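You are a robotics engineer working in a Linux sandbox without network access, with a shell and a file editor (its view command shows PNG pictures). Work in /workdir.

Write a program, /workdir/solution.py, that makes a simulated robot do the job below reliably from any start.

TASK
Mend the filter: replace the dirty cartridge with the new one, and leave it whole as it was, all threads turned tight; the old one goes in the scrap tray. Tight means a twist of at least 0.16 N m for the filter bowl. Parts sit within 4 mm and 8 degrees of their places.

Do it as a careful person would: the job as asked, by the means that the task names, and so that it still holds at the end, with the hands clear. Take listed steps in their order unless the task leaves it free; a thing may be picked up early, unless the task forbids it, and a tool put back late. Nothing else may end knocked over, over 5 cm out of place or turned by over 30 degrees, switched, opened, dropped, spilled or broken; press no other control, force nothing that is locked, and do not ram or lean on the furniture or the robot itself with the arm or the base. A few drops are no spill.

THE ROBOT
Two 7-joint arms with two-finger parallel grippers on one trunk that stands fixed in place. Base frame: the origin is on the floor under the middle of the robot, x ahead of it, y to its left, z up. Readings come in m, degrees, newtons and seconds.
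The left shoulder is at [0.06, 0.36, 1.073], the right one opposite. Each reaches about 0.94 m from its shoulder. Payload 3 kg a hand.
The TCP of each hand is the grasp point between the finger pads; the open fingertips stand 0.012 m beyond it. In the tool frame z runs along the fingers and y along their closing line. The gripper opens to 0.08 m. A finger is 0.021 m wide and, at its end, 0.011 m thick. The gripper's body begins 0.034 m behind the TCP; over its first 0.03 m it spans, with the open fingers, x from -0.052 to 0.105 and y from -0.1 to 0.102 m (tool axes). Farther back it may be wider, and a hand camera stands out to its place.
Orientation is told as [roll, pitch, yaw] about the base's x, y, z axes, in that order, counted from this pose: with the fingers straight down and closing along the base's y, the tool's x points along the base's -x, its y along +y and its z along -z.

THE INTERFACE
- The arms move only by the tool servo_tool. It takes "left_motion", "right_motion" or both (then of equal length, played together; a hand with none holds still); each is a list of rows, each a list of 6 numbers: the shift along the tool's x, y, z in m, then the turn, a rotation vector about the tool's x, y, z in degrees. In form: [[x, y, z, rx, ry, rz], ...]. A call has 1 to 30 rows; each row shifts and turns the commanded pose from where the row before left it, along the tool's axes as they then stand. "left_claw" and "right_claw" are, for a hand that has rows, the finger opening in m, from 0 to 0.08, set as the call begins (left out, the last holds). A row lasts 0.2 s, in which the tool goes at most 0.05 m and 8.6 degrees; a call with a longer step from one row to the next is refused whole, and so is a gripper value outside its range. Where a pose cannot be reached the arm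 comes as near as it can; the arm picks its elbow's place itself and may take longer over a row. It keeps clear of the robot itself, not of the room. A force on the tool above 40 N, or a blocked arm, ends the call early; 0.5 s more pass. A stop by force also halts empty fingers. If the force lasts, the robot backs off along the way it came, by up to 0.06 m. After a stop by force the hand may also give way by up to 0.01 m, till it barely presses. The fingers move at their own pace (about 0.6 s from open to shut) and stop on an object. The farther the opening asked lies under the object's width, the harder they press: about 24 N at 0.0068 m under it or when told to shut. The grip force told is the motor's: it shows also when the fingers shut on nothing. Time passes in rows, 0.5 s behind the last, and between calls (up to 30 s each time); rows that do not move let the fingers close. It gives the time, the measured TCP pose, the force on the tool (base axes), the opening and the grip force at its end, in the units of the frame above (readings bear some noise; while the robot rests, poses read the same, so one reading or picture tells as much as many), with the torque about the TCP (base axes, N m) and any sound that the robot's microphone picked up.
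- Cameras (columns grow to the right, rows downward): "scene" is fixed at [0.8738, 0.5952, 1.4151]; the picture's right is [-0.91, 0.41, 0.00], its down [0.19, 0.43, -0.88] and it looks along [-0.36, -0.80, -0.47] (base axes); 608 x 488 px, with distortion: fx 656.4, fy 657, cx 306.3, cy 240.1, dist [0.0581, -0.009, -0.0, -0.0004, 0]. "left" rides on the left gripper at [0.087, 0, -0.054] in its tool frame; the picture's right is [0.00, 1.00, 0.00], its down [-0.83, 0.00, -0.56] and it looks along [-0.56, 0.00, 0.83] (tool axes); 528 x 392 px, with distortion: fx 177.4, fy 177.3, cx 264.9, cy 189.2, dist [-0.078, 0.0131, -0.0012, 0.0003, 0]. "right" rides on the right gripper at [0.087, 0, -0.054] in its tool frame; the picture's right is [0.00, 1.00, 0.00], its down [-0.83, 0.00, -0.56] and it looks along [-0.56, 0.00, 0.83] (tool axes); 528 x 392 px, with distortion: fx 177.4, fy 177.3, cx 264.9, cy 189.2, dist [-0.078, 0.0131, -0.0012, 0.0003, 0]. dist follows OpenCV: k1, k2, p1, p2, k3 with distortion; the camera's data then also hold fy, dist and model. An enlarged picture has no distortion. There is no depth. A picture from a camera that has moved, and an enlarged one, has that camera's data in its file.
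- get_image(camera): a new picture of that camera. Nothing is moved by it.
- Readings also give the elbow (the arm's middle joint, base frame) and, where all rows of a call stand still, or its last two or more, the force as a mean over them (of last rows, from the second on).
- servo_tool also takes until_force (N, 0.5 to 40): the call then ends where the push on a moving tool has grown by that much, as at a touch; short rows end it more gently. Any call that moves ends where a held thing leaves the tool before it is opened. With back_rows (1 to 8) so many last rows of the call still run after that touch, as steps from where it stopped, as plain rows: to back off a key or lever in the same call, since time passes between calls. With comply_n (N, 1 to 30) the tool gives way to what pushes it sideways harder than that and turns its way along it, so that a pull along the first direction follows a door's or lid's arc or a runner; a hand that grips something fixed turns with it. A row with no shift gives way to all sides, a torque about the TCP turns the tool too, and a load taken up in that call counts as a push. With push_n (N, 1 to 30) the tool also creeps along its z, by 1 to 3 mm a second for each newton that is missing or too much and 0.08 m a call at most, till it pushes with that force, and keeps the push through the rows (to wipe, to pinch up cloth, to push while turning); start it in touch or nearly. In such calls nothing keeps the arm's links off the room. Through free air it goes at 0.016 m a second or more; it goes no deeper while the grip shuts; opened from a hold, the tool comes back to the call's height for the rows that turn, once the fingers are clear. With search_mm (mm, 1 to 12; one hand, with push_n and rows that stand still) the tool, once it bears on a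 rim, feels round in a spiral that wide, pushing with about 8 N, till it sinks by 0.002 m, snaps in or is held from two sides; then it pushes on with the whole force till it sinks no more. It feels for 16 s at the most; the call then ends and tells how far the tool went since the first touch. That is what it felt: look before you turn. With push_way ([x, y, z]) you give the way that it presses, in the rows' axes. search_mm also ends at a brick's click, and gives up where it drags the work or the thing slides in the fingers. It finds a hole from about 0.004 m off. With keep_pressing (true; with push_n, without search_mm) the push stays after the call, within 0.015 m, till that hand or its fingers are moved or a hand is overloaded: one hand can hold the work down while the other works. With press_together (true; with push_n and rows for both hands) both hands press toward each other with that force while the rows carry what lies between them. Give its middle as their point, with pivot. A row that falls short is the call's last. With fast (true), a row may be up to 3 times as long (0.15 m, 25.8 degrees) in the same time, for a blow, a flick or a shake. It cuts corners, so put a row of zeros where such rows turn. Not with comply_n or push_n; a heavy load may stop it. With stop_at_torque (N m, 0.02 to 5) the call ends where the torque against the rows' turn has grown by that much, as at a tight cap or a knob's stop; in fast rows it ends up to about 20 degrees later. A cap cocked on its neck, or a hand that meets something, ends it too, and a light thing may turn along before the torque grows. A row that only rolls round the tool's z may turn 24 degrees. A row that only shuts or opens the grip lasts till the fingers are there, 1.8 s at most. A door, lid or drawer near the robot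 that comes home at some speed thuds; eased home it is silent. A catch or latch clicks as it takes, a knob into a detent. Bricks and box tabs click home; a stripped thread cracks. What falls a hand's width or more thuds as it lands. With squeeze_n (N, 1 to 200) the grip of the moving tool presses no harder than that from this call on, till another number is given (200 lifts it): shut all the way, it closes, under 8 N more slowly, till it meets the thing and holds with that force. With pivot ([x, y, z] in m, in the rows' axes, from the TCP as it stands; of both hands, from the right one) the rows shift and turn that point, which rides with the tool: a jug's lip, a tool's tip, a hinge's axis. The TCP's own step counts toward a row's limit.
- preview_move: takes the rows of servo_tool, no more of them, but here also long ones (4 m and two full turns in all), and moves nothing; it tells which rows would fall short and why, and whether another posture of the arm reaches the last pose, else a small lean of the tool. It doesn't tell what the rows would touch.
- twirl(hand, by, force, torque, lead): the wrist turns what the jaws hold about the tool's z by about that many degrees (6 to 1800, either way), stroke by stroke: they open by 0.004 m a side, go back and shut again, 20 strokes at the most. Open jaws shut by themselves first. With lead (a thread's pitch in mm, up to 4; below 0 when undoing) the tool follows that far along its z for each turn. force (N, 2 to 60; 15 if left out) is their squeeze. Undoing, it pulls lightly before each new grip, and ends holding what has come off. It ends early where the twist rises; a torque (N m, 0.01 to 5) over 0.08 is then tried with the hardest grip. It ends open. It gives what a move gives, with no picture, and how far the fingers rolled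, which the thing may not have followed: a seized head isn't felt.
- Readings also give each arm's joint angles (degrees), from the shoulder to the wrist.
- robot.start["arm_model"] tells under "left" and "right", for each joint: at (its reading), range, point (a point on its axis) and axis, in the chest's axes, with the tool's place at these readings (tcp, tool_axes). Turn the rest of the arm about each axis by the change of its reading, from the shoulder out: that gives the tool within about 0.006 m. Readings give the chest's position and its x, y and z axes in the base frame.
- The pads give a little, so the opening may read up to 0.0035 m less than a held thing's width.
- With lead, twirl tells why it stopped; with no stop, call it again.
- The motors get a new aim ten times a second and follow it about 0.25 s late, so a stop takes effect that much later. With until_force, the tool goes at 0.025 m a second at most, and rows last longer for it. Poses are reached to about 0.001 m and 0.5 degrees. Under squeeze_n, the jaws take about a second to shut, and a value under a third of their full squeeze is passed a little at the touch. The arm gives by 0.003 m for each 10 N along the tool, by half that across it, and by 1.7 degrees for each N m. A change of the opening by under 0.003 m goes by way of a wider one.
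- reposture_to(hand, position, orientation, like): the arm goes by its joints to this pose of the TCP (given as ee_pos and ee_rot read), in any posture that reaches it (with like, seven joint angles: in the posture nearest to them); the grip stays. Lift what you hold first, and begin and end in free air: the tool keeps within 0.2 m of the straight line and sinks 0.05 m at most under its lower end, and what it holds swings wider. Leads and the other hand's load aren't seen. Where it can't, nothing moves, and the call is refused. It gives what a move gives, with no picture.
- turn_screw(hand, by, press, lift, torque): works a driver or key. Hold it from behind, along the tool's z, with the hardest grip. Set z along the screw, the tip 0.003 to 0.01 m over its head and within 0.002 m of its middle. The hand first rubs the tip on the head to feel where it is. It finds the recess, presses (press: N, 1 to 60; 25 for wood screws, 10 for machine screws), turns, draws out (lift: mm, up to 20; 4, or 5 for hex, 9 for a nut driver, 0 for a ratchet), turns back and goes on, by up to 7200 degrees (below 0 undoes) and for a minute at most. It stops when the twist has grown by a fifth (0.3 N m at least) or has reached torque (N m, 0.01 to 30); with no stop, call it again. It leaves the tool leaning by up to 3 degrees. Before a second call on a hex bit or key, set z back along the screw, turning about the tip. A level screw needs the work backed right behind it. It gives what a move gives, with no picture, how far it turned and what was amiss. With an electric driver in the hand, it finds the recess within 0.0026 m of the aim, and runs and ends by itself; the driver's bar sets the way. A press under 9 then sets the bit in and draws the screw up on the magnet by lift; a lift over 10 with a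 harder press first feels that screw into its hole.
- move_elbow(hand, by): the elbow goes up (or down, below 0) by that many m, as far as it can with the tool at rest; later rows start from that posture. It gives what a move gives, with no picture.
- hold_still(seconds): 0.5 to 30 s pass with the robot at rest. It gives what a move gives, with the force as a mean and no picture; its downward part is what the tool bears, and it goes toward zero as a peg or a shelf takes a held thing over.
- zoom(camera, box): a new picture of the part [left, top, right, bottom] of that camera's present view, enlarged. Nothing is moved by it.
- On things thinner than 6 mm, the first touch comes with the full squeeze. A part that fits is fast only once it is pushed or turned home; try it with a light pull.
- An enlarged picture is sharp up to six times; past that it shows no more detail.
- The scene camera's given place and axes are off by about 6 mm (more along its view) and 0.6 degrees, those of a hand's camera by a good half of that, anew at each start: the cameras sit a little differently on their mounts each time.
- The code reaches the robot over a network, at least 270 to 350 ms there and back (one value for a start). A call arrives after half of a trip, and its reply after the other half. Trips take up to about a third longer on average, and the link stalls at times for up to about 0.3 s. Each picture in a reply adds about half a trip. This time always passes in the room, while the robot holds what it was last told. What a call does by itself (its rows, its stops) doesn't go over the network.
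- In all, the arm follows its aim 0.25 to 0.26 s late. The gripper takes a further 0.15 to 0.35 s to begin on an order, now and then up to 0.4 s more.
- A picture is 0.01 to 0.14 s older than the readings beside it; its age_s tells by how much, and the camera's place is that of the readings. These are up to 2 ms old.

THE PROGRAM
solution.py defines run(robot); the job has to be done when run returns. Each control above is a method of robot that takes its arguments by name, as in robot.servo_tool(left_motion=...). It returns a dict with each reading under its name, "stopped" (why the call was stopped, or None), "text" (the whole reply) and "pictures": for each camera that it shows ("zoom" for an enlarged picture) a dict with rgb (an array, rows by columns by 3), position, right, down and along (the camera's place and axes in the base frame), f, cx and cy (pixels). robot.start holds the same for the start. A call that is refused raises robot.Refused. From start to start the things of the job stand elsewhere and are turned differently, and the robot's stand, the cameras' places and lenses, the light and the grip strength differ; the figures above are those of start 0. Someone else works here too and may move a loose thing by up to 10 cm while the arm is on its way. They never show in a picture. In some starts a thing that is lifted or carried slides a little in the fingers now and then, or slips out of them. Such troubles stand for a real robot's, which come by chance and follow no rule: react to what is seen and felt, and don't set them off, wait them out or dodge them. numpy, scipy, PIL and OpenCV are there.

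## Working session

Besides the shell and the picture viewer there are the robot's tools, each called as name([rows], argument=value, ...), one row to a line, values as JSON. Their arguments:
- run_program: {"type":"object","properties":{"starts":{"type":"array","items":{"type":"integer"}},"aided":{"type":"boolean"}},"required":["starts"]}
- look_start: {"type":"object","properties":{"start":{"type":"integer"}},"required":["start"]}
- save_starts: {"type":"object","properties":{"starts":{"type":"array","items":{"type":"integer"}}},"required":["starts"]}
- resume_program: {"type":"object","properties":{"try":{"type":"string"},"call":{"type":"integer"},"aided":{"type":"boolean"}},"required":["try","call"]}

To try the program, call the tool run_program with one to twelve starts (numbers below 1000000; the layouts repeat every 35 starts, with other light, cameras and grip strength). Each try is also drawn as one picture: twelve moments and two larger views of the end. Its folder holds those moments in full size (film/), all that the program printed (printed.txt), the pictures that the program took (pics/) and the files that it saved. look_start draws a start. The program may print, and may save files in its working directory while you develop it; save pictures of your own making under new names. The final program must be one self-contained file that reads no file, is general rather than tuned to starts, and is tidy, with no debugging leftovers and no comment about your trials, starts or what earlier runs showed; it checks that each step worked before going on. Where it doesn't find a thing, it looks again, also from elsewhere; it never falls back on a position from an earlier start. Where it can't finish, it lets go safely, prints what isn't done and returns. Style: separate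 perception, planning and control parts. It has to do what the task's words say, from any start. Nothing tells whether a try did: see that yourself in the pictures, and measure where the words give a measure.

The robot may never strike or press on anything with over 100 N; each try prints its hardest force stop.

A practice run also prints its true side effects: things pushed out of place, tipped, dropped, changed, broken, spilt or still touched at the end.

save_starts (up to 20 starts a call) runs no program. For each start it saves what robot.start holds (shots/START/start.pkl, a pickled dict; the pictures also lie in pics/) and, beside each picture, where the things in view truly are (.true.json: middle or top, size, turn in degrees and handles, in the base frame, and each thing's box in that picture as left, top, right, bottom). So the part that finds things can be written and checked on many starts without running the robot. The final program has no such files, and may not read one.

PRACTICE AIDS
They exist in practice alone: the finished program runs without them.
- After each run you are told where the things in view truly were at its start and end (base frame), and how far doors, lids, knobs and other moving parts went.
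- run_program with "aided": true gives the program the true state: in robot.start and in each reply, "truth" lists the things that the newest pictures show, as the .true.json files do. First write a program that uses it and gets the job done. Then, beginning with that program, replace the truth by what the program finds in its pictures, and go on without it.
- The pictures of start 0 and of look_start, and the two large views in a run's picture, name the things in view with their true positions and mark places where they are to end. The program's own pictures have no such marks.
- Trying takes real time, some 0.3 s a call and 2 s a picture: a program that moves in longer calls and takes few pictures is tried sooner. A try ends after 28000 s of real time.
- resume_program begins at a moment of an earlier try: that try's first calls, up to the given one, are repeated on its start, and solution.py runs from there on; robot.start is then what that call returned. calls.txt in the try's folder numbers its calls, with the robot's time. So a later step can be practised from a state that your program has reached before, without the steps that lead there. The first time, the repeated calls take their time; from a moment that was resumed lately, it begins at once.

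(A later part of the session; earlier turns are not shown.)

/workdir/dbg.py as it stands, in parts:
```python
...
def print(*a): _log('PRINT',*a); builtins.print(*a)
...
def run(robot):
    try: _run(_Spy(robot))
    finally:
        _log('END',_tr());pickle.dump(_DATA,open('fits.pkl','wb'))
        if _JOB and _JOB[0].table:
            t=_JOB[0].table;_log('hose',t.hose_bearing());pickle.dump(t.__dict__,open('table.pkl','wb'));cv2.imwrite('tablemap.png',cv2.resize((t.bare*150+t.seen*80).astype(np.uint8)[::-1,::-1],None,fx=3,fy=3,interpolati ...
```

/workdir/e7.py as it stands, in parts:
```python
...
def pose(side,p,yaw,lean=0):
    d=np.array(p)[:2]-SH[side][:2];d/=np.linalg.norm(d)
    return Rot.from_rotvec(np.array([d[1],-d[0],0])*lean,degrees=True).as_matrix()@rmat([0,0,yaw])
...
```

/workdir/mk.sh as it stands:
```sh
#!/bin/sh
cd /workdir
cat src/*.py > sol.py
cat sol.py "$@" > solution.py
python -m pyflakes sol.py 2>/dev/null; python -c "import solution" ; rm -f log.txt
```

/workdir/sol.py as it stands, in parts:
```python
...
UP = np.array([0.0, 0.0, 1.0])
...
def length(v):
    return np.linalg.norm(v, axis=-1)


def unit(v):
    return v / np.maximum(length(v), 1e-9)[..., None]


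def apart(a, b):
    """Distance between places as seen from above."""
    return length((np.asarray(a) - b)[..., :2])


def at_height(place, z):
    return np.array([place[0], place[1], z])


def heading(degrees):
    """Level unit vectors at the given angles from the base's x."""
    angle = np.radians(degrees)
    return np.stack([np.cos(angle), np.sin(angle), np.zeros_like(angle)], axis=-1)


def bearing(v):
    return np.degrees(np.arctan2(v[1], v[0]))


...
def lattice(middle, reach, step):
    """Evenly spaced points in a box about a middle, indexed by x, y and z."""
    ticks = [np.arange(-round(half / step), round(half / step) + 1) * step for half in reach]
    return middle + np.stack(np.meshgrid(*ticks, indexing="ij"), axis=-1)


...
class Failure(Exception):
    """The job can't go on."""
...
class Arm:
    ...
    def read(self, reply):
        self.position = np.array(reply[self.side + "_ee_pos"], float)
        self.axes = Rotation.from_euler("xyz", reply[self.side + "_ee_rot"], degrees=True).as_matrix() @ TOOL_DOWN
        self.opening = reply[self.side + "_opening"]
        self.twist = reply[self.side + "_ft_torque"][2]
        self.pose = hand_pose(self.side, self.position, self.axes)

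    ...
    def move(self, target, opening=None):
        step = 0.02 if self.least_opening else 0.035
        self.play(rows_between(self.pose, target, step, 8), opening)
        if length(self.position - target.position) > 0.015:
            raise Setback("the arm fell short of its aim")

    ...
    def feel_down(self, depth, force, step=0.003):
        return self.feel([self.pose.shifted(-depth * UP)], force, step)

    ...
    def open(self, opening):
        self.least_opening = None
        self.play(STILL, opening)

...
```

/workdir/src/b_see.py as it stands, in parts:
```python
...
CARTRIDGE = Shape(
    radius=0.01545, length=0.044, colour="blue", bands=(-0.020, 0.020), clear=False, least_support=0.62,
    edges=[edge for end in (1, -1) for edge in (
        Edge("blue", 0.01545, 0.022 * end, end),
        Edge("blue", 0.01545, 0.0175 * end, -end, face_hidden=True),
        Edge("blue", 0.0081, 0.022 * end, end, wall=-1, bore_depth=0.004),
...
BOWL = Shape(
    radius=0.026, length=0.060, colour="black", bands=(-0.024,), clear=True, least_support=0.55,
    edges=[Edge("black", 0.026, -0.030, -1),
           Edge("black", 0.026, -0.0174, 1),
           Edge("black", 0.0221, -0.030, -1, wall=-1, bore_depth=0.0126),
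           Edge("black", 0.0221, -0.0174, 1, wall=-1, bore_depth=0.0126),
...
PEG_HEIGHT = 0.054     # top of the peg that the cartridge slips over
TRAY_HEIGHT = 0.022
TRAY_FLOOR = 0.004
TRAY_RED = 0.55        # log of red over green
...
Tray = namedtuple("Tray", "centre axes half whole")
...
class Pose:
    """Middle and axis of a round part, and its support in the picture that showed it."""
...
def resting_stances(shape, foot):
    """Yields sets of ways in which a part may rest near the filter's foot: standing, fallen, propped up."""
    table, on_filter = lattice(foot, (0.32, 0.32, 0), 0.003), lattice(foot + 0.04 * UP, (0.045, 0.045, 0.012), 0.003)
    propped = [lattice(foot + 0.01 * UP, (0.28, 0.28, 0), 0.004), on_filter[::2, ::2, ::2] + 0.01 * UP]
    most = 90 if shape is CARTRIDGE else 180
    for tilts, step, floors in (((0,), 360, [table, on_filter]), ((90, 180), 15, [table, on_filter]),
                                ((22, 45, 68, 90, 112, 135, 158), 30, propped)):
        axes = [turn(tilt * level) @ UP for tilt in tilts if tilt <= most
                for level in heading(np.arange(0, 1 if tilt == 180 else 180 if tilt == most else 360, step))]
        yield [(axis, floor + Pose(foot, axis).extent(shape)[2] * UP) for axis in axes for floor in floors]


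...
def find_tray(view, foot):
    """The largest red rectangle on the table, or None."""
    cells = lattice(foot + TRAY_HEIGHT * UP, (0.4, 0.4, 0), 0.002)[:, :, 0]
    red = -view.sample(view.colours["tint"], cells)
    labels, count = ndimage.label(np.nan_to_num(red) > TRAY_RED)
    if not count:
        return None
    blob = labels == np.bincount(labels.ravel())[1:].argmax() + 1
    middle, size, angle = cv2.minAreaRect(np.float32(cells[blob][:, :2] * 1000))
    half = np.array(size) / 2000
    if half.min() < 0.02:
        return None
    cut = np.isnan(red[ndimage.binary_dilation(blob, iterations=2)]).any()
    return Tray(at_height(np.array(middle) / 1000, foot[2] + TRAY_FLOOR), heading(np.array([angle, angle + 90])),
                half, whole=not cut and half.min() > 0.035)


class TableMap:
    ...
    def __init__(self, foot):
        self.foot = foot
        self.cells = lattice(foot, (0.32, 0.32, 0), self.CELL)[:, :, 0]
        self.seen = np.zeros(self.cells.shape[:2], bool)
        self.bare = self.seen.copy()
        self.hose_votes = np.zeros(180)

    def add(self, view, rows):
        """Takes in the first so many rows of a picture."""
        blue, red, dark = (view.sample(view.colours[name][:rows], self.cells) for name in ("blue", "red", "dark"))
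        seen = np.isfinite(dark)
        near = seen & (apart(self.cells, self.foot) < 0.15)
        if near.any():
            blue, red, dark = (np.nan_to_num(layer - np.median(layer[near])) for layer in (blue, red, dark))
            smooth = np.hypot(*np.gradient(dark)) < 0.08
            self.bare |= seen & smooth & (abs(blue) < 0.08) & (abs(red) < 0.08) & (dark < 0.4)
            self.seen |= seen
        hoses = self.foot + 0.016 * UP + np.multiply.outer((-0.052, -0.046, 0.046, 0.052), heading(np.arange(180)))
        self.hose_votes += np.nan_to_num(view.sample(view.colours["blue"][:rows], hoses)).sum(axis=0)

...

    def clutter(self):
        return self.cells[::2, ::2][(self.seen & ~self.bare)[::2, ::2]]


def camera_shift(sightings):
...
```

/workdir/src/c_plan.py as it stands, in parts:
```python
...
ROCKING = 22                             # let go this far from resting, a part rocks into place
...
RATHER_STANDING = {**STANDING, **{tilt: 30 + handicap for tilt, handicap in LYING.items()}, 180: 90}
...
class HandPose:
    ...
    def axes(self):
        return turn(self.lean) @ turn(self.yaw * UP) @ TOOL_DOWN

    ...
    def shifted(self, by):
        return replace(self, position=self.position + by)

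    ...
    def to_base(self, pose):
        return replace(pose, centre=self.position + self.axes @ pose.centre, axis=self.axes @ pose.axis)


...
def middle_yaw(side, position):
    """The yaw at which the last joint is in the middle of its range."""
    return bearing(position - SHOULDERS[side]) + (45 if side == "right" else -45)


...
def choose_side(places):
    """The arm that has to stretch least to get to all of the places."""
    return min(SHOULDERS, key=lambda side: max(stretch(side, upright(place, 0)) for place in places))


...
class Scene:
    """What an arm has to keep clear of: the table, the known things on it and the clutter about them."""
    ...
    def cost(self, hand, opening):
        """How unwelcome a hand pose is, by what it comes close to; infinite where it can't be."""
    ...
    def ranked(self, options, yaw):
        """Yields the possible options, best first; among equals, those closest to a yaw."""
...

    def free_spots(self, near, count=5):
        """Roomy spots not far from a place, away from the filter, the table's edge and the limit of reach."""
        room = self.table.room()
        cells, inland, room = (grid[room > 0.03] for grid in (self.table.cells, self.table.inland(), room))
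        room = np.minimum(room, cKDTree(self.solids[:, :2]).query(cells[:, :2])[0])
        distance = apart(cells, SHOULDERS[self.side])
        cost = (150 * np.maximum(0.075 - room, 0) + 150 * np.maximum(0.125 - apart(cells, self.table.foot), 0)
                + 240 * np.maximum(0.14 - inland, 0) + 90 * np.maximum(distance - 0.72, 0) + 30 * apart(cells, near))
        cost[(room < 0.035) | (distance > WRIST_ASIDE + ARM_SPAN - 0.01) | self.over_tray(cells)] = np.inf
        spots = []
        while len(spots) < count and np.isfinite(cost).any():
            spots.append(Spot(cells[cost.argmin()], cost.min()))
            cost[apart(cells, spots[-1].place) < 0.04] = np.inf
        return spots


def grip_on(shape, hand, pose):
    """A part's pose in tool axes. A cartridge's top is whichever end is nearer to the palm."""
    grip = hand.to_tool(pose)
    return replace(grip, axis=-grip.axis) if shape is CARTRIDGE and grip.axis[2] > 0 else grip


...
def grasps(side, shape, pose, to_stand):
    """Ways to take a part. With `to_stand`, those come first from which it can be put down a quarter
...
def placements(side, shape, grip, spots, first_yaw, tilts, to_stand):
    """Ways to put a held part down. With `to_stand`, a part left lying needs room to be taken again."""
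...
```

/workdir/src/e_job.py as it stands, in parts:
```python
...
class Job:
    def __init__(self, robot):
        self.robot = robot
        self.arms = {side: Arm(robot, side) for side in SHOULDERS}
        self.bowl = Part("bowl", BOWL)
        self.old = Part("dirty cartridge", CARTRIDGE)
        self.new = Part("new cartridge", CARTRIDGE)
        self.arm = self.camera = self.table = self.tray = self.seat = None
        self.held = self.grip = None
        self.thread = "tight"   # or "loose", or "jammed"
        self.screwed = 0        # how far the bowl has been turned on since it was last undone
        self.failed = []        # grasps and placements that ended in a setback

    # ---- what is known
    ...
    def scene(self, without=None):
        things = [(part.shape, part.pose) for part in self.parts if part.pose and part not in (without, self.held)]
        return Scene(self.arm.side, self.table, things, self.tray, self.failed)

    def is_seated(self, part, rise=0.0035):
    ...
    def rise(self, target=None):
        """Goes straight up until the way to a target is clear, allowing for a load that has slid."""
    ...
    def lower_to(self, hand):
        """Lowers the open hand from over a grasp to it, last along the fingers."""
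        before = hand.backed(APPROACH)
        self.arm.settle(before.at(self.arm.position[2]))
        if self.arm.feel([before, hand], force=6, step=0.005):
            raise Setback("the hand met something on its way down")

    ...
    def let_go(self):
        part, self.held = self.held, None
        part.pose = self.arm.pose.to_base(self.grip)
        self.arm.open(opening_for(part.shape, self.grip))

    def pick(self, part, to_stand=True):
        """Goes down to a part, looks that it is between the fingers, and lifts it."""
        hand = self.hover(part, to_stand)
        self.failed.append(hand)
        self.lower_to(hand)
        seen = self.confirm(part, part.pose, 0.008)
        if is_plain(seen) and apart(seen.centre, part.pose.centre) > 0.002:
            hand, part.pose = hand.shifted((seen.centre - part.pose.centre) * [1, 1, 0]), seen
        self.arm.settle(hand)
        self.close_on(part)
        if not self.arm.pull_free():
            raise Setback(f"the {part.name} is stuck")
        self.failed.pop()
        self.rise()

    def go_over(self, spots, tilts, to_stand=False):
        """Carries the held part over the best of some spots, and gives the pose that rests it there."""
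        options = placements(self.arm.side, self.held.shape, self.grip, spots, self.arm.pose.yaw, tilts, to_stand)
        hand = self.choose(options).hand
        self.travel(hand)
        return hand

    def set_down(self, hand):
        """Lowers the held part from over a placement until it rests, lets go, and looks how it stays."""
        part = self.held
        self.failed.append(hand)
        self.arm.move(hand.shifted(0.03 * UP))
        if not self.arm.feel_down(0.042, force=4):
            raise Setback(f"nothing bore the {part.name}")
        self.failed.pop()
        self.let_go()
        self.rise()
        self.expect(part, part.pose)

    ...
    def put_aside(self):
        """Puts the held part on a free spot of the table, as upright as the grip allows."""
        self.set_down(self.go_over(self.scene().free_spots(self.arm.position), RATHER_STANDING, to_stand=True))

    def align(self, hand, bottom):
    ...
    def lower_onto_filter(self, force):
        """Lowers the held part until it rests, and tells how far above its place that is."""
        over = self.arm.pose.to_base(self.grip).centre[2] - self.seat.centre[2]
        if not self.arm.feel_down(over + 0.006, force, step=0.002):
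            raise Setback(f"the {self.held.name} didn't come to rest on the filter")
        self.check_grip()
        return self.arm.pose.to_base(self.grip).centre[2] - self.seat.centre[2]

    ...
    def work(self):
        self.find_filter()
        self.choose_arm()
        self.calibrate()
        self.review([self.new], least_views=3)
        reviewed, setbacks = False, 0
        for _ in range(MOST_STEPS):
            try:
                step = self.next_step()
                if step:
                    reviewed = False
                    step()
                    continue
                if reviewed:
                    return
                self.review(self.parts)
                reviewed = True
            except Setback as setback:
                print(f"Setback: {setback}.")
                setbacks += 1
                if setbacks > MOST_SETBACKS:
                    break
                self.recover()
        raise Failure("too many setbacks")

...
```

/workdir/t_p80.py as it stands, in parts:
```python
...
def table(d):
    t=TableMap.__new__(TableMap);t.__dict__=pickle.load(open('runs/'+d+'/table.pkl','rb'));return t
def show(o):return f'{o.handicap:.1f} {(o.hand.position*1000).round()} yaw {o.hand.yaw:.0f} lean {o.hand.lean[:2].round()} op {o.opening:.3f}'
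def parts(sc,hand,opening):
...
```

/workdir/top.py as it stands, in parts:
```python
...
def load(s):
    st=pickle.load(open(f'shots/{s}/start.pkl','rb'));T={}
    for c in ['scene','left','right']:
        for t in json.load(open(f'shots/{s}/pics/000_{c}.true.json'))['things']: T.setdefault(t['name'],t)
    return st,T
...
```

View /workdir/runs/024_start80/tablemap.png

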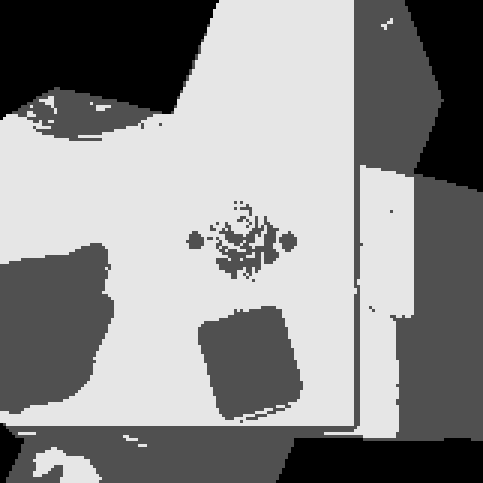

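```bash
cd /workdir && ls shots | head -50 | tr '\n' ' '; ls shots/10 shots/10/pics 2>/dev/null; python - <<'EOF'
import pickle,cv2,numpy as np,glob,json
ims=[]
for s in (0,3,10,19,23,30):
    try: d=pickle.load(open(f'shots/{s}/start.pkl','rb'))
    except Exception as e: print(s,e);continue
    ims.append(cv2.resize(np.array(d['pictures']['left']['rgb'])[:,:,::-1],(528,392)))
while len(ims)<6: ims.append(ims[0]*0)
cv2.imwrite('v/left6.png',np.vstack([np.hstack(ims[:3]),np.hstack(ims[3:])]))
names={}
for f in glob.glob('shots/*/**/*.true.json',recursive=True):
    j=json.load(open(f))
    for t in (j if isinstance(j,list) else j.get('things',[])):
        names.setdefault(t['name'],t)
for n,t in names.items(): print(n,{k:v for k,v in t.items() if k not in('name','box')})
EOF
```

```text
0 1 10 11 12 13 14 15 16 17 18 19 2 20 21 22 23 24 25 26 27 28 29 3 30 31 32 33 34 35 36 37 38 39 4 5 6 7 8 9 shots/10:
pics
start.pkl

shots/10/pics:
000_left.json
000_left.png
000_left.true.json
000_right.json
000_right.png
000_right.true.json
000_scene.json
000_scene.png
000_scene.true.json
cartridge {'centre': [0.602, -0.036, 0.872], 'size': [0.031, 0.029, 0.044], 'yaw': -176.0, 'tilt': 0, 'foot_top_z': [0.85, 0.894]}
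filter bowl {'centre': [0.64, 0.035, 0.91], 'size': [0.053, 0.053, 0.06], 'yaw': -90.0, 'tilt': 0, 'foot_top_z': [0.88, 0.94]}
dirty cartridge {'centre': [0.64, 0.035, 0.91], 'size': [0.031, 0.029, 0.044], 'yaw': -90.0, 'tilt': 0, 'foot_top_z': [0.888, 0.932]}
scrap {'top': [0.475, 0.009, 0.854], 'size': [0.114, 0.094], 'yaw': -97.0}
blue t-shirt {'centre': [0.532, 0.319, 0.876], 'corners': [[0.633, 0.228, 0.858], [0.566, 0.429, 0.858], [0.421, 0.354, 0.855], [0.47, 0.24, 0.881]], 'top_z': 0.923}
scrap tray {'centre': [0.475, 0.009, 0.861], 'size': [0.12, 0.1, 0.022], 'yaw': -97.0, 'tilt': 0, 'foot_top_z': [0.85, 0.872]}
cup pallet {'centre': [0.8, 0.445, 0.875], 'size': [0.203, 0.213, 0.051], 'yaw': -90.0, 'tilt': 0, 'foot_top_z': [0.85, 0.901]}
```

View /workdir/v/left6.png

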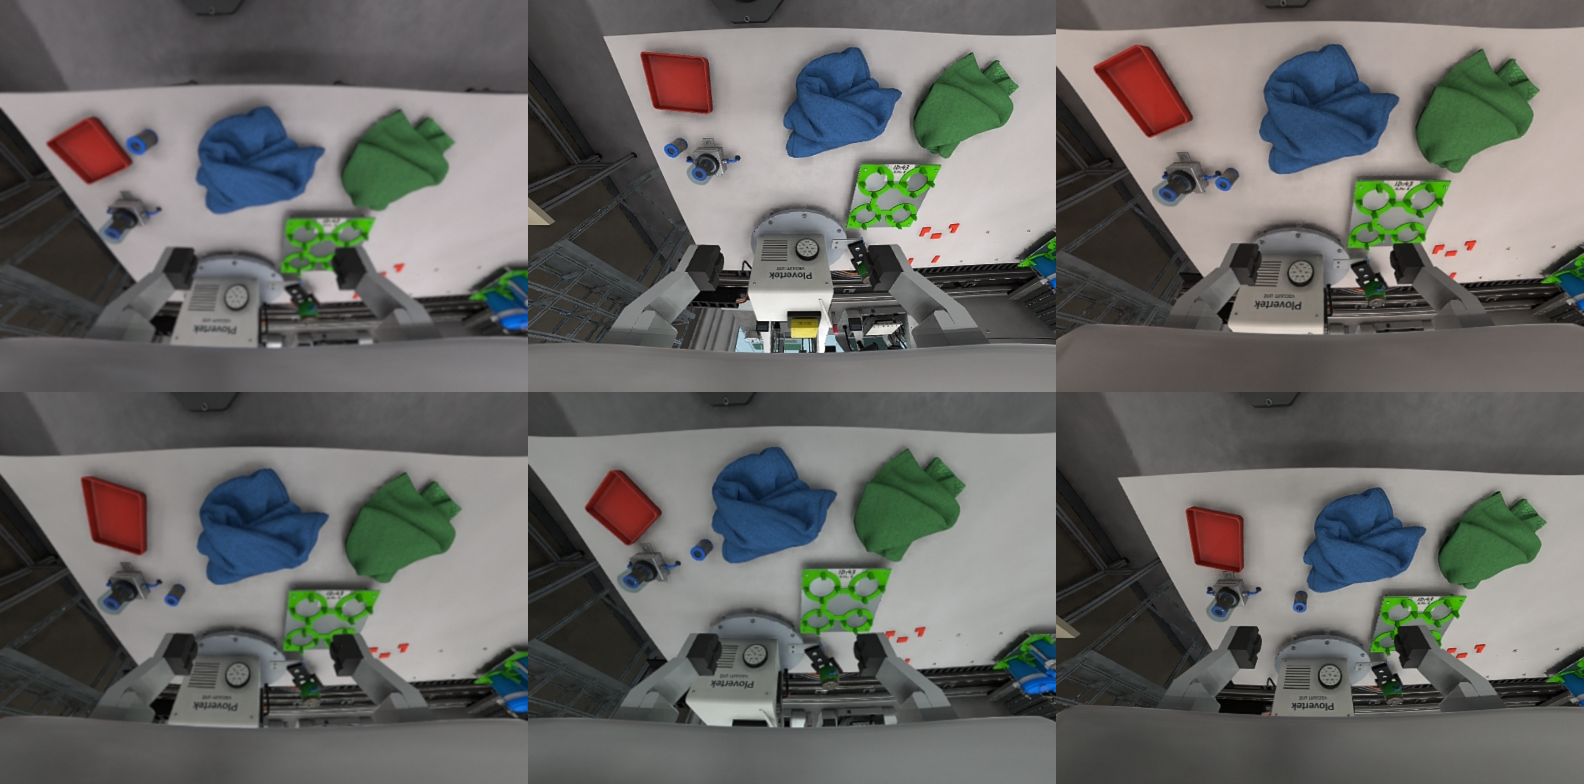

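```bash
cd /workdir && python - <<'EOF'
import pickle,cv2,numpy as np,glob,json
ims=[]
for s in (3,19):
    d=pickle.load(open(f'shots/{s}/start.pkl','rb'))
    for cam in ('left','right'):
        p=d['pictures'][cam]
        im=np.array(p['rgb'])[:,:,::-1]
        cv2.imwrite(f'v/u{s}{cam}.png',cv2.resize(im,None,fx=2,fy=2,interpolation=cv2.INTER_CUBIC))
        ims.append(cv2.resize(im,None,fx=1.8,fy=1.8,interpolation=cv2.INTER_CUBIC))
        print(s,cam,np.round(p['position'],3))
    j=json.load(open(f'shots/{s}/pics/000_scene.true.json'));print([ (t['name'],t.get('centre')) for t in (j if isinstance(j,list) else j['things']) if 'bowl' in t['name']])
cv2.imwrite('v/u4.png',np.vstack([np.hstack(ims[:2]),np.hstack(ims[2:])]))
EOF
```

```text
3 left [0.455 0.234 1.257]
3 right [ 0.446 -0.176  1.193]
[('filter bowl', [0.64, 0.035, 0.91])]
19 left [0.462 0.291 1.18 ]
19 right [ 0.447 -0.172  1.189]
[('filter bowl', [0.69, -0.015, 0.91])]
```

View /workdir/v/u4.png

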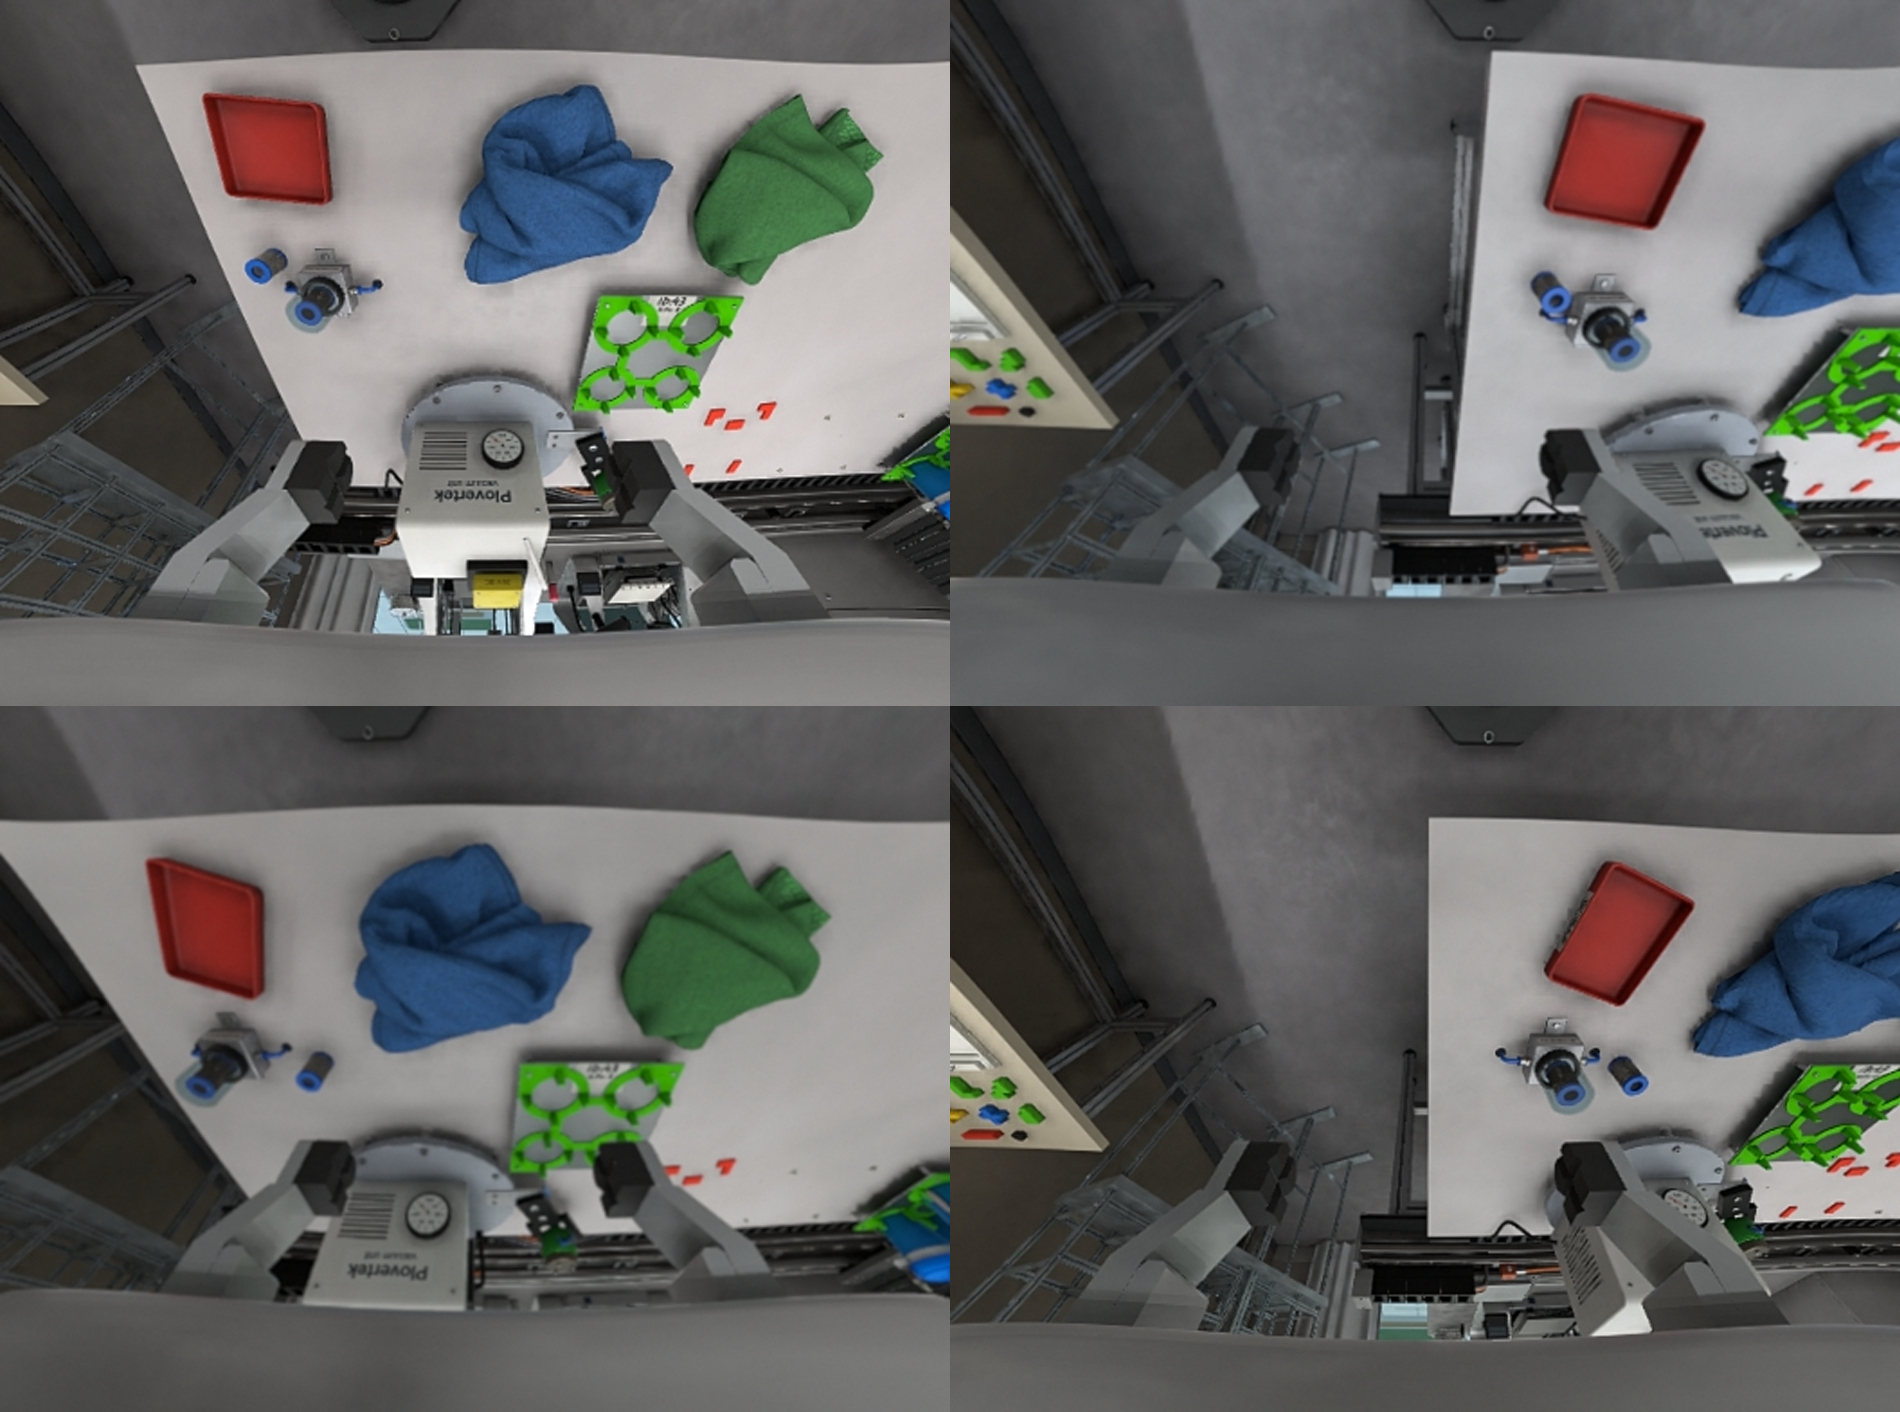

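```bash
cd /workdir && python - <<'EOF'
import pickle,cv2,numpy as np
d=pickle.load(open('shots/3/start.pkl','rb'))
def ray(cam,u,v):
    p=d['pictures'][cam];K=np.array([[p['f'],0,p['cx']],[0,p['fy'],p['cy']],[0,0,1]])
    x,y=cv2.undistortPoints(np.array([[[u/1.8,v/1.8]]]),K,np.array(p['dist'],float))[0,0]
    r=x*np.array(p['right'])+y*np.array(p['down'])+np.array(p['along']);return np.array(p['position']),r/np.linalg.norm(r)
def tri(a,b):
    A=np.zeros((3,3));B=np.zeros(3)
    for o,r in (ray('left',*a),ray('right',*b)):
        M=np.eye(3)-np.outer(r,r);A+=M;B+=M@o
    return np.linalg.solve(A,B)
foot=np.array([0.64,0.035,0.85])
for n,a,b in (('gauge',(502,449),(774,478)),('top corner',(548,515),(869,557)),('top screw',(536,510),(852,545)),('base bolt',(497,388),(765,411)),('grille',(424,436),(684,463))):
    print(n,(tri(a,b)-foot).round(3))
o,r=ray('left',395,515);print('left top corner at z',[(o+r*(0.85+z-o[2])/r[2]-foot).round(3) for z in(0.18,0.2,0.22)])
EOF
```

```text
gauge [0.232 0.238 0.093]
top corner [0.242 0.293 0.198]
top screw [0.238 0.278 0.188]
base bolt [0.159 0.231 0.028]
grille [0.237 0.111 0.06 ]
left top corner at z [array([0.274, 0.08 , 0.18 ]), array([0.234, 0.091, 0.2  ]), array([0.193, 0.101, 0.22 ])]
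```

```bash
cd /workdir && cp -r src v/src_024 && python - <<'EOF'
import re
def sub(f,a,b):
    s=open(f).read();assert s.count(a)==1,(f,a,s.count(a));open(f,'w').write(s.replace(a,b))
B,C,E='src/b_see.py','src/c_plan.py','src/e_job.py'
sub(B,'''TRAY_HEIGHT = 0.022
''','''WORK_AREA = np.array([0.30, 0.42, 0.0])   # how far from the filter things are looked for
TRAY_HEIGHT = 0.022
''')
sub(B,'''    table, on_filter = lattice(foot, (0.32, 0.32, 0), 0.003), lattice(foot + 0.04 * UP, (0.045, 0.045, 0.012), 0.003)
    propped = [lattice(foot + 0.01 * UP, (0.28, 0.28, 0), 0.004), on_filter[::2, ::2, ::2] + 0.01 * UP]
''','''    table, on_filter = lattice(foot, WORK_AREA, 0.003), lattice(foot + 0.04 * UP, (0.045, 0.045, 0.012), 0.003)
    propped = [lattice(foot + 0.01 * UP, WORK_AREA, 0.004), on_filter[::2, ::2, ::2] + 0.01 * UP]
''')
sub(B,'lattice(foot + TRAY_HEIGHT * UP, (0.4, 0.4, 0), 0.002)','lattice(foot + TRAY_HEIGHT * UP, WORK_AREA, 0.002)')
sub(B,'''        self.cells = lattice(foot, (0.32, 0.32, 0), self.CELL)[:, :, 0]
        self.seen = np.zeros(self.cells.shape[:2], bool)
        self.bare = self.seen.copy()
''','''        self.cells = lattice(foot, WORK_AREA, self.CELL)[:, :, 0]
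        self.bare = np.zeros(self.cells.shape[:2], bool)
''')
sub(B,'''            self.seen |= seen
''','')
sub(B,'''    def clutter(self):
        return self.cells[::2, ::2][(self.seen & ~self.bare)[::2, ::2]]
''','''    def clutter(self):
        """Places on which something stands, or may."""
        return self.cells[::2, ::2][~self.bare[::2, ::2]]
''')
sub(C,'def free_spots(self, near, count=5):','def free_spots(self, near, count=20):')
sub(C,'cost[apart(cells, spots[-1].place) < 0.04] = np.inf','cost[apart(cells, spots[-1].place) < 0.03] = np.inf')
sub(E,'''        self.failed = []        # grasps and placements that ended in a setback
''','''        self.bad_grasps, self.bad_placements = [], []   # hand poses that ended in a setback or got nowhere
''')
sub(E,'''        return Scene(self.arm.side, self.table, things, self.tray, self.failed)
''','''        failed = self.bad_placements if self.held else self.bad_grasps
        return Scene(self.arm.side, self.table, things, self.tray, failed)
''')
sub(E,'''        self.failed.append(hand)
        self.lower_to(hand)
''','''        self.bad_grasps.append(hand)
        self.lower_to(hand)
''')
sub(E,'''        self.failed.pop()
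        self.rise()
''','''        self.bad_grasps.pop()
        self.rise()
''')
sub(E,'''        self.failed.append(hand)
        self.arm.move(hand.shifted(0.03 * UP))
''','''        self.bad_placements.append(hand)
        self.arm.move(hand.shifted(0.03 * UP))
''')
sub(E,'''        self.failed.pop()
        self.let_go()
''','''        self.bad_placements.pop()
        self.let_go()
''')
sub(E,'''        self.set_down(self.go_over(self.scene().free_spots(self.arm.position), RATHER_STANDING, to_stand=True))
''','''        part = self.held
        hand = self.go_over(self.scene().free_spots(self.arm.position), RATHER_STANDING, to_stand=True)
        self.set_down(hand)
        if part.pose and part.pose.tilt > ROCKING:
            self.bad_placements.append(hand)
''')
sub(E,'self.arm.feel_down(over + 0.006, force, step=0.002)','self.arm.feel_down(over + 0.012, force, step=0.002)')
sub(E,'raise Failure("too many setbacks")','raise Failure("the job isn\'t getting anywhere")')
s=open('dbg.py').read().replace("(t.bare*150+t.seen*80)","(t.bare*230)");open('dbg.py','w').write(s)
EOF
./mk.sh dbg.py
cat > t_p80b.py <<'EOF'
from t_p80 import *
import glob,re
def unit_gap(sc,hand):
    f=sc.table.foot
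    pts=np.array([[x,y,z] for x in(-.03,.03) for y in np.linspace(-.1,.1,9) for z in(-.034,-.1)]+[[.11,y,z] for y in(-.025,.025) for z in(-.034,-.09)]+[[.065*np.cos(a),.065*np.sin(a),z] for a in np.arange(0,6.3,.5) for z in(-.1,-.2)])
    p=hand.position+pts@hand.axes.T-f
    lo,hi=np.array([.235,.09,0]),np.array([.45,.29,.2])
    return length(np.maximum(np.maximum(lo-p,p-hi),0)).min()
rng=np.random.default_rng(0)
for d in sorted(glob.glob('runs/024_*'))+sorted(glob.glob('runs/021_*')):
    name=d.split('/')[1];t=table(name);log=open(d+'/log.txt').read()
    m=re.findall(r'Tray\(\[([^\]]*)\] \[([^\]]*)\]',log)[0];c=np.array(m[0].split(),float)
    tray=Tray(c,heading(np.array([0.,90.])),np.array([.055,.055]),True)
    side=choose_side([t.foot+0.2*UP])
    sc0=Scene(side,t,[(CARTRIDGE,Pose(at_height(c,.876),UP))],tray,[]);sp=sc0.free_spots(t.foot)
    t0=time.time()
    ob=next(sc0.ranked(placements(side,BOWL,Pose(0.005*UP,-UP),sp,middle_yaw(side,t.foot)+92,RATHER_STANDING,True),middle_yaw(side,t.foot)+92));tb=time.time()-t0
    sc=Scene(side,t,[(CARTRIDGE,Pose(at_height(c,.876),UP)),(BOWL,Pose(at_height(ob.hand.position,.88),UP))],tray,[])
    res=[];gap=[unit_gap(sc,ob.hand)];worst=0
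    for k in range(6):
        s=sc.free_spots(t.foot);p=Pose(s[rng.integers(min(12,len(s)))].place+0.01545*UP,heading(np.array(rng.uniform(0,360))));sc.failed=[];bad=[]
        for n in range(1,7):
            sc.failed=[];o=next(sc.ranked(grasps(side,CARTRIDGE,p,True),0),None)
            if not o:n=-1;break
            g=grip_on(CARTRIDGE,o.hand,p);worst=max(worst,sc.cost(o.hand,o.opening));sc.failed=bad
            o2=next(sc.ranked(placements(side,CARTRIDGE,g,sc.free_spots(o.hand.position),o.hand.yaw,RATHER_STANDING,True),o.hand.yaw));q=o2.hand.to_base(g)
            gap.append(unit_gap(sc,o2.hand));worst=max(worst,sc.cost(o2.hand,o2.opening))
            if q.tilt<30:break
            bad.append(o2.hand);p=Pose(at_height(q.centre,.86545),unit(q.axis*[1,1,0]))
        res.append(n)
    print(name,side,t.foot[:2].round(2),'bowl at',(ob.hand.position-t.foot)[:2].round(3),f'{tb:.1f}s','handlings',res,'worst cost',round(worst,1),'unit gap',round(min(gap),3),flush=True)
EOF
timeout 560 python t_p80b.py
```

```text
024_start70 right [ 0.74 -0.06] bowl at [-0.072  0.104] 0.8s handlings [1, 2, 1, 1, 1, 2] worst cost 6.6 unit gap 0.203
024_start71 right [ 0.64 -0.01] bowl at [-0.08   0.096] 1.1s handlings [1, 1, 2, 2, 1, 2] worst cost 48.3 unit gap 0.054
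024_start72 right [ 0.74 -0.12] bowl at [-0.064  0.108] 1.1s handlings [2, 1, 2, 2, 1, 2] worst cost 29.1 unit gap 0.195
024_start73 left [0.64 0.03] bowl at [0.08  0.096] 1.1s handlings [1, 2, 3, 1, 2, 3] worst cost 11.8 unit gap 0.09
024_start74 right [ 0.69 -0.06] bowl at [-0.06   0.108] 0.9s handlings [1, 1, 5, 5, 1, 2] worst cost 6.5 unit gap 0.079
024_start75 right [ 0.79 -0.12] bowl at [-0.096  0.108] 0.7s handlings [2, 1, 2, 2, 1, 2] worst cost 46.2 unit gap 0.229
024_start76 right [ 0.74 -0.02] bowl at [-0.096  0.092] 0.7s handlings [2, 1, 2, 2, 2, 1] worst cost 15.7 unit gap 0.229
024_start77 right [ 0.69 -0.11] bowl at [-0.056  0.112] 0.7s handlings [2, 2, 1, 2, 3, 2] worst cost 11.6 unit gap 0.045
024_start78 left [0.74 0.08] bowl at [-0.08   0.096] 0.9s handlings [2, 1, 2, 1, 2, 1] worst cost 8.2 unit gap 0.071
024_start79 right [ 0.69 -0.02] bowl at [-0.064  0.108] 0.7s handlings [2, 1, 2, 1, 1, 1] worst cost 47.5 unit gap 0.122
024_start80 right [ 0.69 -0.11] bowl at [-0.068  0.104] 0.7s handlings [1, 1, 3, 1, 2, 2] worst cost 17.3 unit gap 0.051
024_start81 left [0.69 0.03] bowl at [-0.096  0.08 ] 0.6s handlings [2, 1, 2, 2, 2, 2] worst cost 4.4 unit gap 0.078
```

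```bash
cd /workdir && cat > t_p80c.py <<'EOF'
from t_p80 import *
import glob,re,sys
def go(name,seed,N=8,verbose=True):
    rng=np.random.default_rng(seed)
    d='runs/'+name;t=table(name);log=open(d+'/log.txt').read()
    m=re.findall(r'Tray\(\[([^\]]*)\] \[([^\]]*)\]',log)[0];c=np.array(m[0].split(),float)
    tray=Tray(c,heading(np.array([0.,90.])),np.array([.055,.055]),True)
    side=choose_side([t.foot+0.2*UP])
    sc0=Scene(side,t,[(CARTRIDGE,Pose(at_height(c,.876),UP))],tray,[]);sp=sc0.free_spots(t.foot)
    ob=next(sc0.ranked(placements(side,BOWL,Pose(0.005*UP,-UP),sp,middle_yaw(side,t.foot)+92,RATHER_STANDING,True),middle_yaw(side,t.foot)+92))
    sc=Scene(side,t,[(CARTRIDGE,Pose(at_height(c,.876),UP)),(BOWL,Pose(at_height(ob.hand.position,.88),UP))],tray,[])
    res=[];s0=sc.free_spots(t.foot)
    for k in range(N):
        p=Pose(s0[rng.integers(min(12,len(s0)))].place+0.01545*UP,heading(np.array(rng.uniform(0,360))));bad=[];lines=[];worst=0
        for n in range(1,7):
            sc.failed=[];o=next(sc.ranked(grasps(side,CARTRIDGE,p,True),0),None)
            if not o:n=-1;break
            g=grip_on(CARTRIDGE,o.hand,p);c1=sc.cost(o.hand,o.opening);sc.failed=bad
            lines.append(f'  at {((p.centre-t.foot)[:2]*1000).round()} hd {bearing(p.axis):.0f} G {show(o)} c {c1:.1f} {parts(sc,o.hand,o.opening)}')
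            o2=next(sc.ranked(placements(side,CARTRIDGE,g,sc.free_spots(o.hand.position),o.hand.yaw,RATHER_STANDING,True),o.hand.yaw));q=o2.hand.to_base(g);c2=sc.cost(o2.hand,o2.opening)
            lines.append(f'      P tilt {q.tilt:.0f} {show(o2)} c {c2:.1f} {[round(float(sc.cost(h,0.049)),1) for h in o2.sequels]} {parts(sc,o2.hand,o2.opening)}');worst=max(worst,c1,c2)
            if q.tilt<30:break
            bad.append(o2.hand);p=Pose(at_height(q.centre,.86545),unit(q.axis*[1,1,0]))
        res.append(n)
        if verbose and (n>2 or worst>20): print(name,side,t.foot[:2].round(2),'bowl',(ob.hand.position-t.foot)[:2].round(3));print('\n'.join(lines),flush=True)
    print(name,res,flush=True)
if __name__=='__main__':
    for n in sys.argv[1:]: go('024_start'+n,1)
EOF
(timeout 500 python t_p80c.py 74 73 > v/a.txt &  timeout 500 python t_p80c.py 71 75 > v/b.txt; wait); cat v/a.txt v/b.txt | cut -c1-210
```

```text
024_start74 right [ 0.69 -0.06] bowl [-0.06   0.108]
  at [60. 72.] hd 52 G 30.8 [750.   7. 873.] yaw 142 lean [0. 0.] op 0.062 c 20.7 clear 11 stretch -11/-1 fing 0 body 14 solid 1/0 wristz 230
      P tilt 79 49.1 [786. -70. 877.] yaw 22 lean [10.  4.] op 0.062 c 0.0 [69.6, inf, 1.2] clear 7 stretch -10/-0 fing 0 body 1 solid 14/0 wristz 231
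  at [96. -4.] hd 112 G 2.4 [788. -75. 869.] yaw 112 lean [20.  8.] op 0.049 c 0.8 clear 5 stretch -6/2 fing 0 body 6 solid 10/0 wristz 215
      P tilt 22 18.8 [786. -70. 883.] yaw -68 lean [43. 17.] op 0.049 c 2.2 [] clear 18 stretch 5/7 fing 0 body 3 solid 17/0 wristz 188
024_start74 right [ 0.69 -0.06] bowl [-0.06   0.108]
  at [  0. 140.] hd -89 G 30.8 [691.  75. 873.] yaw 1 lean [-0.  6.] op 0.062 c 28.3 clear 10 stretch -8/3 fing 2 body 104 solid 1/0 wristz 237
      P tilt 79 49.5 [553.  48. 877.] yaw 46 lean [-8. -8.] op 0.062 c 2.4 [inf, 100.4, inf, 2.6] clear 7 stretch -156/-145 fing 0 body 51 solid 8/0 wristz 229
  at [-136.  112.] hd -44 G 2.4 [548.  52. 868.] yaw 136 lean [-29. -30.] op 0.049 c 3.4 clear 3 stretch -151/-149 fing 0 body 170 solid 25/0 wristz 181
      P tilt 22 17.5 [554.  47. 884.] yaw 1 lean [  1. -26.] op 0.049 c 2.4 [] clear 19 stretch -216/-212 fing 0 body 118 solid 11/0 wristz 194
024_start74 [1, 2, 1, 1, 1, 2, 2, 2]
024_start73 left [0.64 0.03] bowl [0.08  0.096]
  at [120.  40.] hd 152 G 24.8 [765.  72. 873.] yaw -28 lean [3. 5.] op 0.049 c 22.1 clear 10 stretch -9/2 fing 0 body 30 solid 1/0 wristz 238
      P tilt 90 36.9 [563. 136. 873.] yaw 62 lean [-5.  3.] op 0.049 c 0.4 [inf, 2.2, inf, 45.0] clear 10 stretch -241/-226 fing 0 body 18 solid 11/0 wristz 230
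  at [-80.  96.] hd 62 G 2.4 [564. 137. 868.] yaw 62 lean [-37.  19.] op 0.049 c 3.1 clear 3 stretch -213/-208 fing 0 body 156 solid 14/0 wristz 190
      P tilt 22 4.8 [560. 131. 884.] yaw -28 lean [-12. -23.] op 0.049 c 2.3 [] clear 19 stretch -322/-320 fing 0 body 117 solid 18/0 wristz 182
024_start73 [2, 1, 2, 2, 2, 1, 2, 2]
024_start71 right [ 0.64 -0.01] bowl [-0.08   0.096]
  at [120. -36.] hd 152 G 20.0 [764. -53. 866.] yaw -28 lean [-0.  0.] op 0.049 c 0.1 clear 3 stretch -25/-14 fing 0 body 3 solid 11/0 wristz 222
      P tilt 90 38.1 [769. -20. 866.] yaw -13 lean [0. 0.] op 0.049 c 1.0 [inf, inf, inf, 0.1] clear 3 stretch -7/3 fing 0 body 1 solid 11/0 wristz 222
  at [124.  -4.] hd -13 G 20.0 [769. -20. 865.] yaw -13 lean [-0.  0.] op 0.049 c 1.0 clear 3 stretch -7/3 fing 0 body 1 solid 11/0 wristz 222
      P tilt 90 37.2 [759. -18. 866.] yaw 167 lean [-0. -0.] op 0.049 c 0.2 [inf, 0.1, inf, inf] clear 3 stretch -15/-4 fing 0 body 9 solid 35/0 wristz 222
  at [124.  -4.] hd 167 G 20.0 [769. -20. 865.] yaw -13 lean [-0.  0.] op 0.049 c 1.0 clear 3 stretch -7/3 fing 0 body 1 solid 11/0 wristz 222
      P tilt 90 43.8 [769. -52. 866.] yaw -13 lean [0. 0.] op 0.049 c 0.0 [inf, inf, inf, 0.0] clear 3 stretch -20/-10 fing 0 body 1 solid 13/0 wristz 222
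  at [124. -36.] hd -13 G 5.2 [750. -48. 869.] yaw 167 lean [ -7. -31.] op 0.049 c 0.5 clear 3 stretch -110/-110 fing 0 body 0 solid 9/0 wristz 163
      P tilt 22 12.0 [763. -17. 891.] yaw 107 lean [34. 11.] op 0.049 c 0.1 [] clear 6 stretch -19/-15 fing 0 body 3 solid 42/0 wristz 209
024_start71 [2, 2, 2, 4, 2, 2, 2, 2]
024_start75 right [ 0.79 -0.12] bowl [-0.096  0.108]
  at [-32. 108.] hd -89 G 26.0 [758.  -7. 867.] yaw 181 lean [0. 0.] op 0.062 c 45.1 clear 3 stretch -11/-1 fing 0 body 48 solid 0/8 wristz 222
      P tilt 90 60.7 [598.  -3. 867.] yaw 16 lean [-0. -0.] op 0.062 c 3.0 [4.9, inf] clear 3 stretch -148/-135 fing 0 body 150 solid 12/0 wristz 222
  at [-192.  112.] hd 106 G 5.2 [594.  10. 869.] yaw 106 lean [-31.  -9.] op 0.049 c 4.3 clear 2 stretch -98/-89 fing 0 body 194 solid 9/0 wristz 213
      P tilt 22 22.9 [648.  32. 892.] yaw -14 lean [ -9. -35.] op 0.049 c 2.9 [] clear 6 stretch -155/-154 fing 0 body 144 solid 12/0 wristz 184
024_start75 right [ 0.79 -0.12] bowl [-0.096  0.108]
  at [-68.  52.] hd -166 G 7.6 [706. -67. 873.] yaw 194 lean [  8. -31.] op 0.049 c 63.9 clear 6 stretch -174/-177 fing 0 body 0 solid 0/46 wristz 153
      P tilt 22 24.7 [646.  33. 895.] yaw -16 lean [-10. -35.] op 0.049 c 3.1 [] clear 10 stretch -153/-152 fing 0 body 153 solid 16/0 wristz 189
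024_start75 [2, 2, 1, 1, 1, 1, 2, 1]
```

```bash
cd /workdir && ls runs/024_start80/film runs/024_start74/film | head -40; python - <<'EOF'
import cv2,glob,numpy as np
fs=sorted(glob.glob('runs/024_start80/film/*.png'));gs=sorted(glob.glob('runs/024_start74/film/*.png'))
ims=[cv2.imread(f) for f in [fs[1],fs[2],fs[3],fs[4],fs[5],fs[6]]]
print([i.shape for i in ims])
ims=[cv2.resize(i[60:480,20:480],None,fx=1.4,fy=1.4,interpolation=cv2.INTER_CUBIC) for i in ims]
cv2.imwrite('v/hand6.png',np.vstack([np.hstack(ims[:3]),np.hstack(ims[3:])]))
EOF
```

```text
runs/024_start74/film:
00_0s.png
01_8s.png
02_38s.png
03_63s.png
04_90s.png
05_127s.png
06_155s.png
07_196s.png
08_233s.png
09_274s.png
10_344s.png
11_402s.png

runs/024_start80/film:
00_0s.png
01_28s.png
02_79s.png
03_155s.png
04_224s.png
05_320s.png
06_458s.png
07_637s.png
08_828s.png
09_1024s.png
10_1197s.png
11_1335s.png
[(400, 640, 3), (400, 640, 3), (400, 640, 3), (400, 640, 3), (400, 640, 3), (400, 640, 3)]
```

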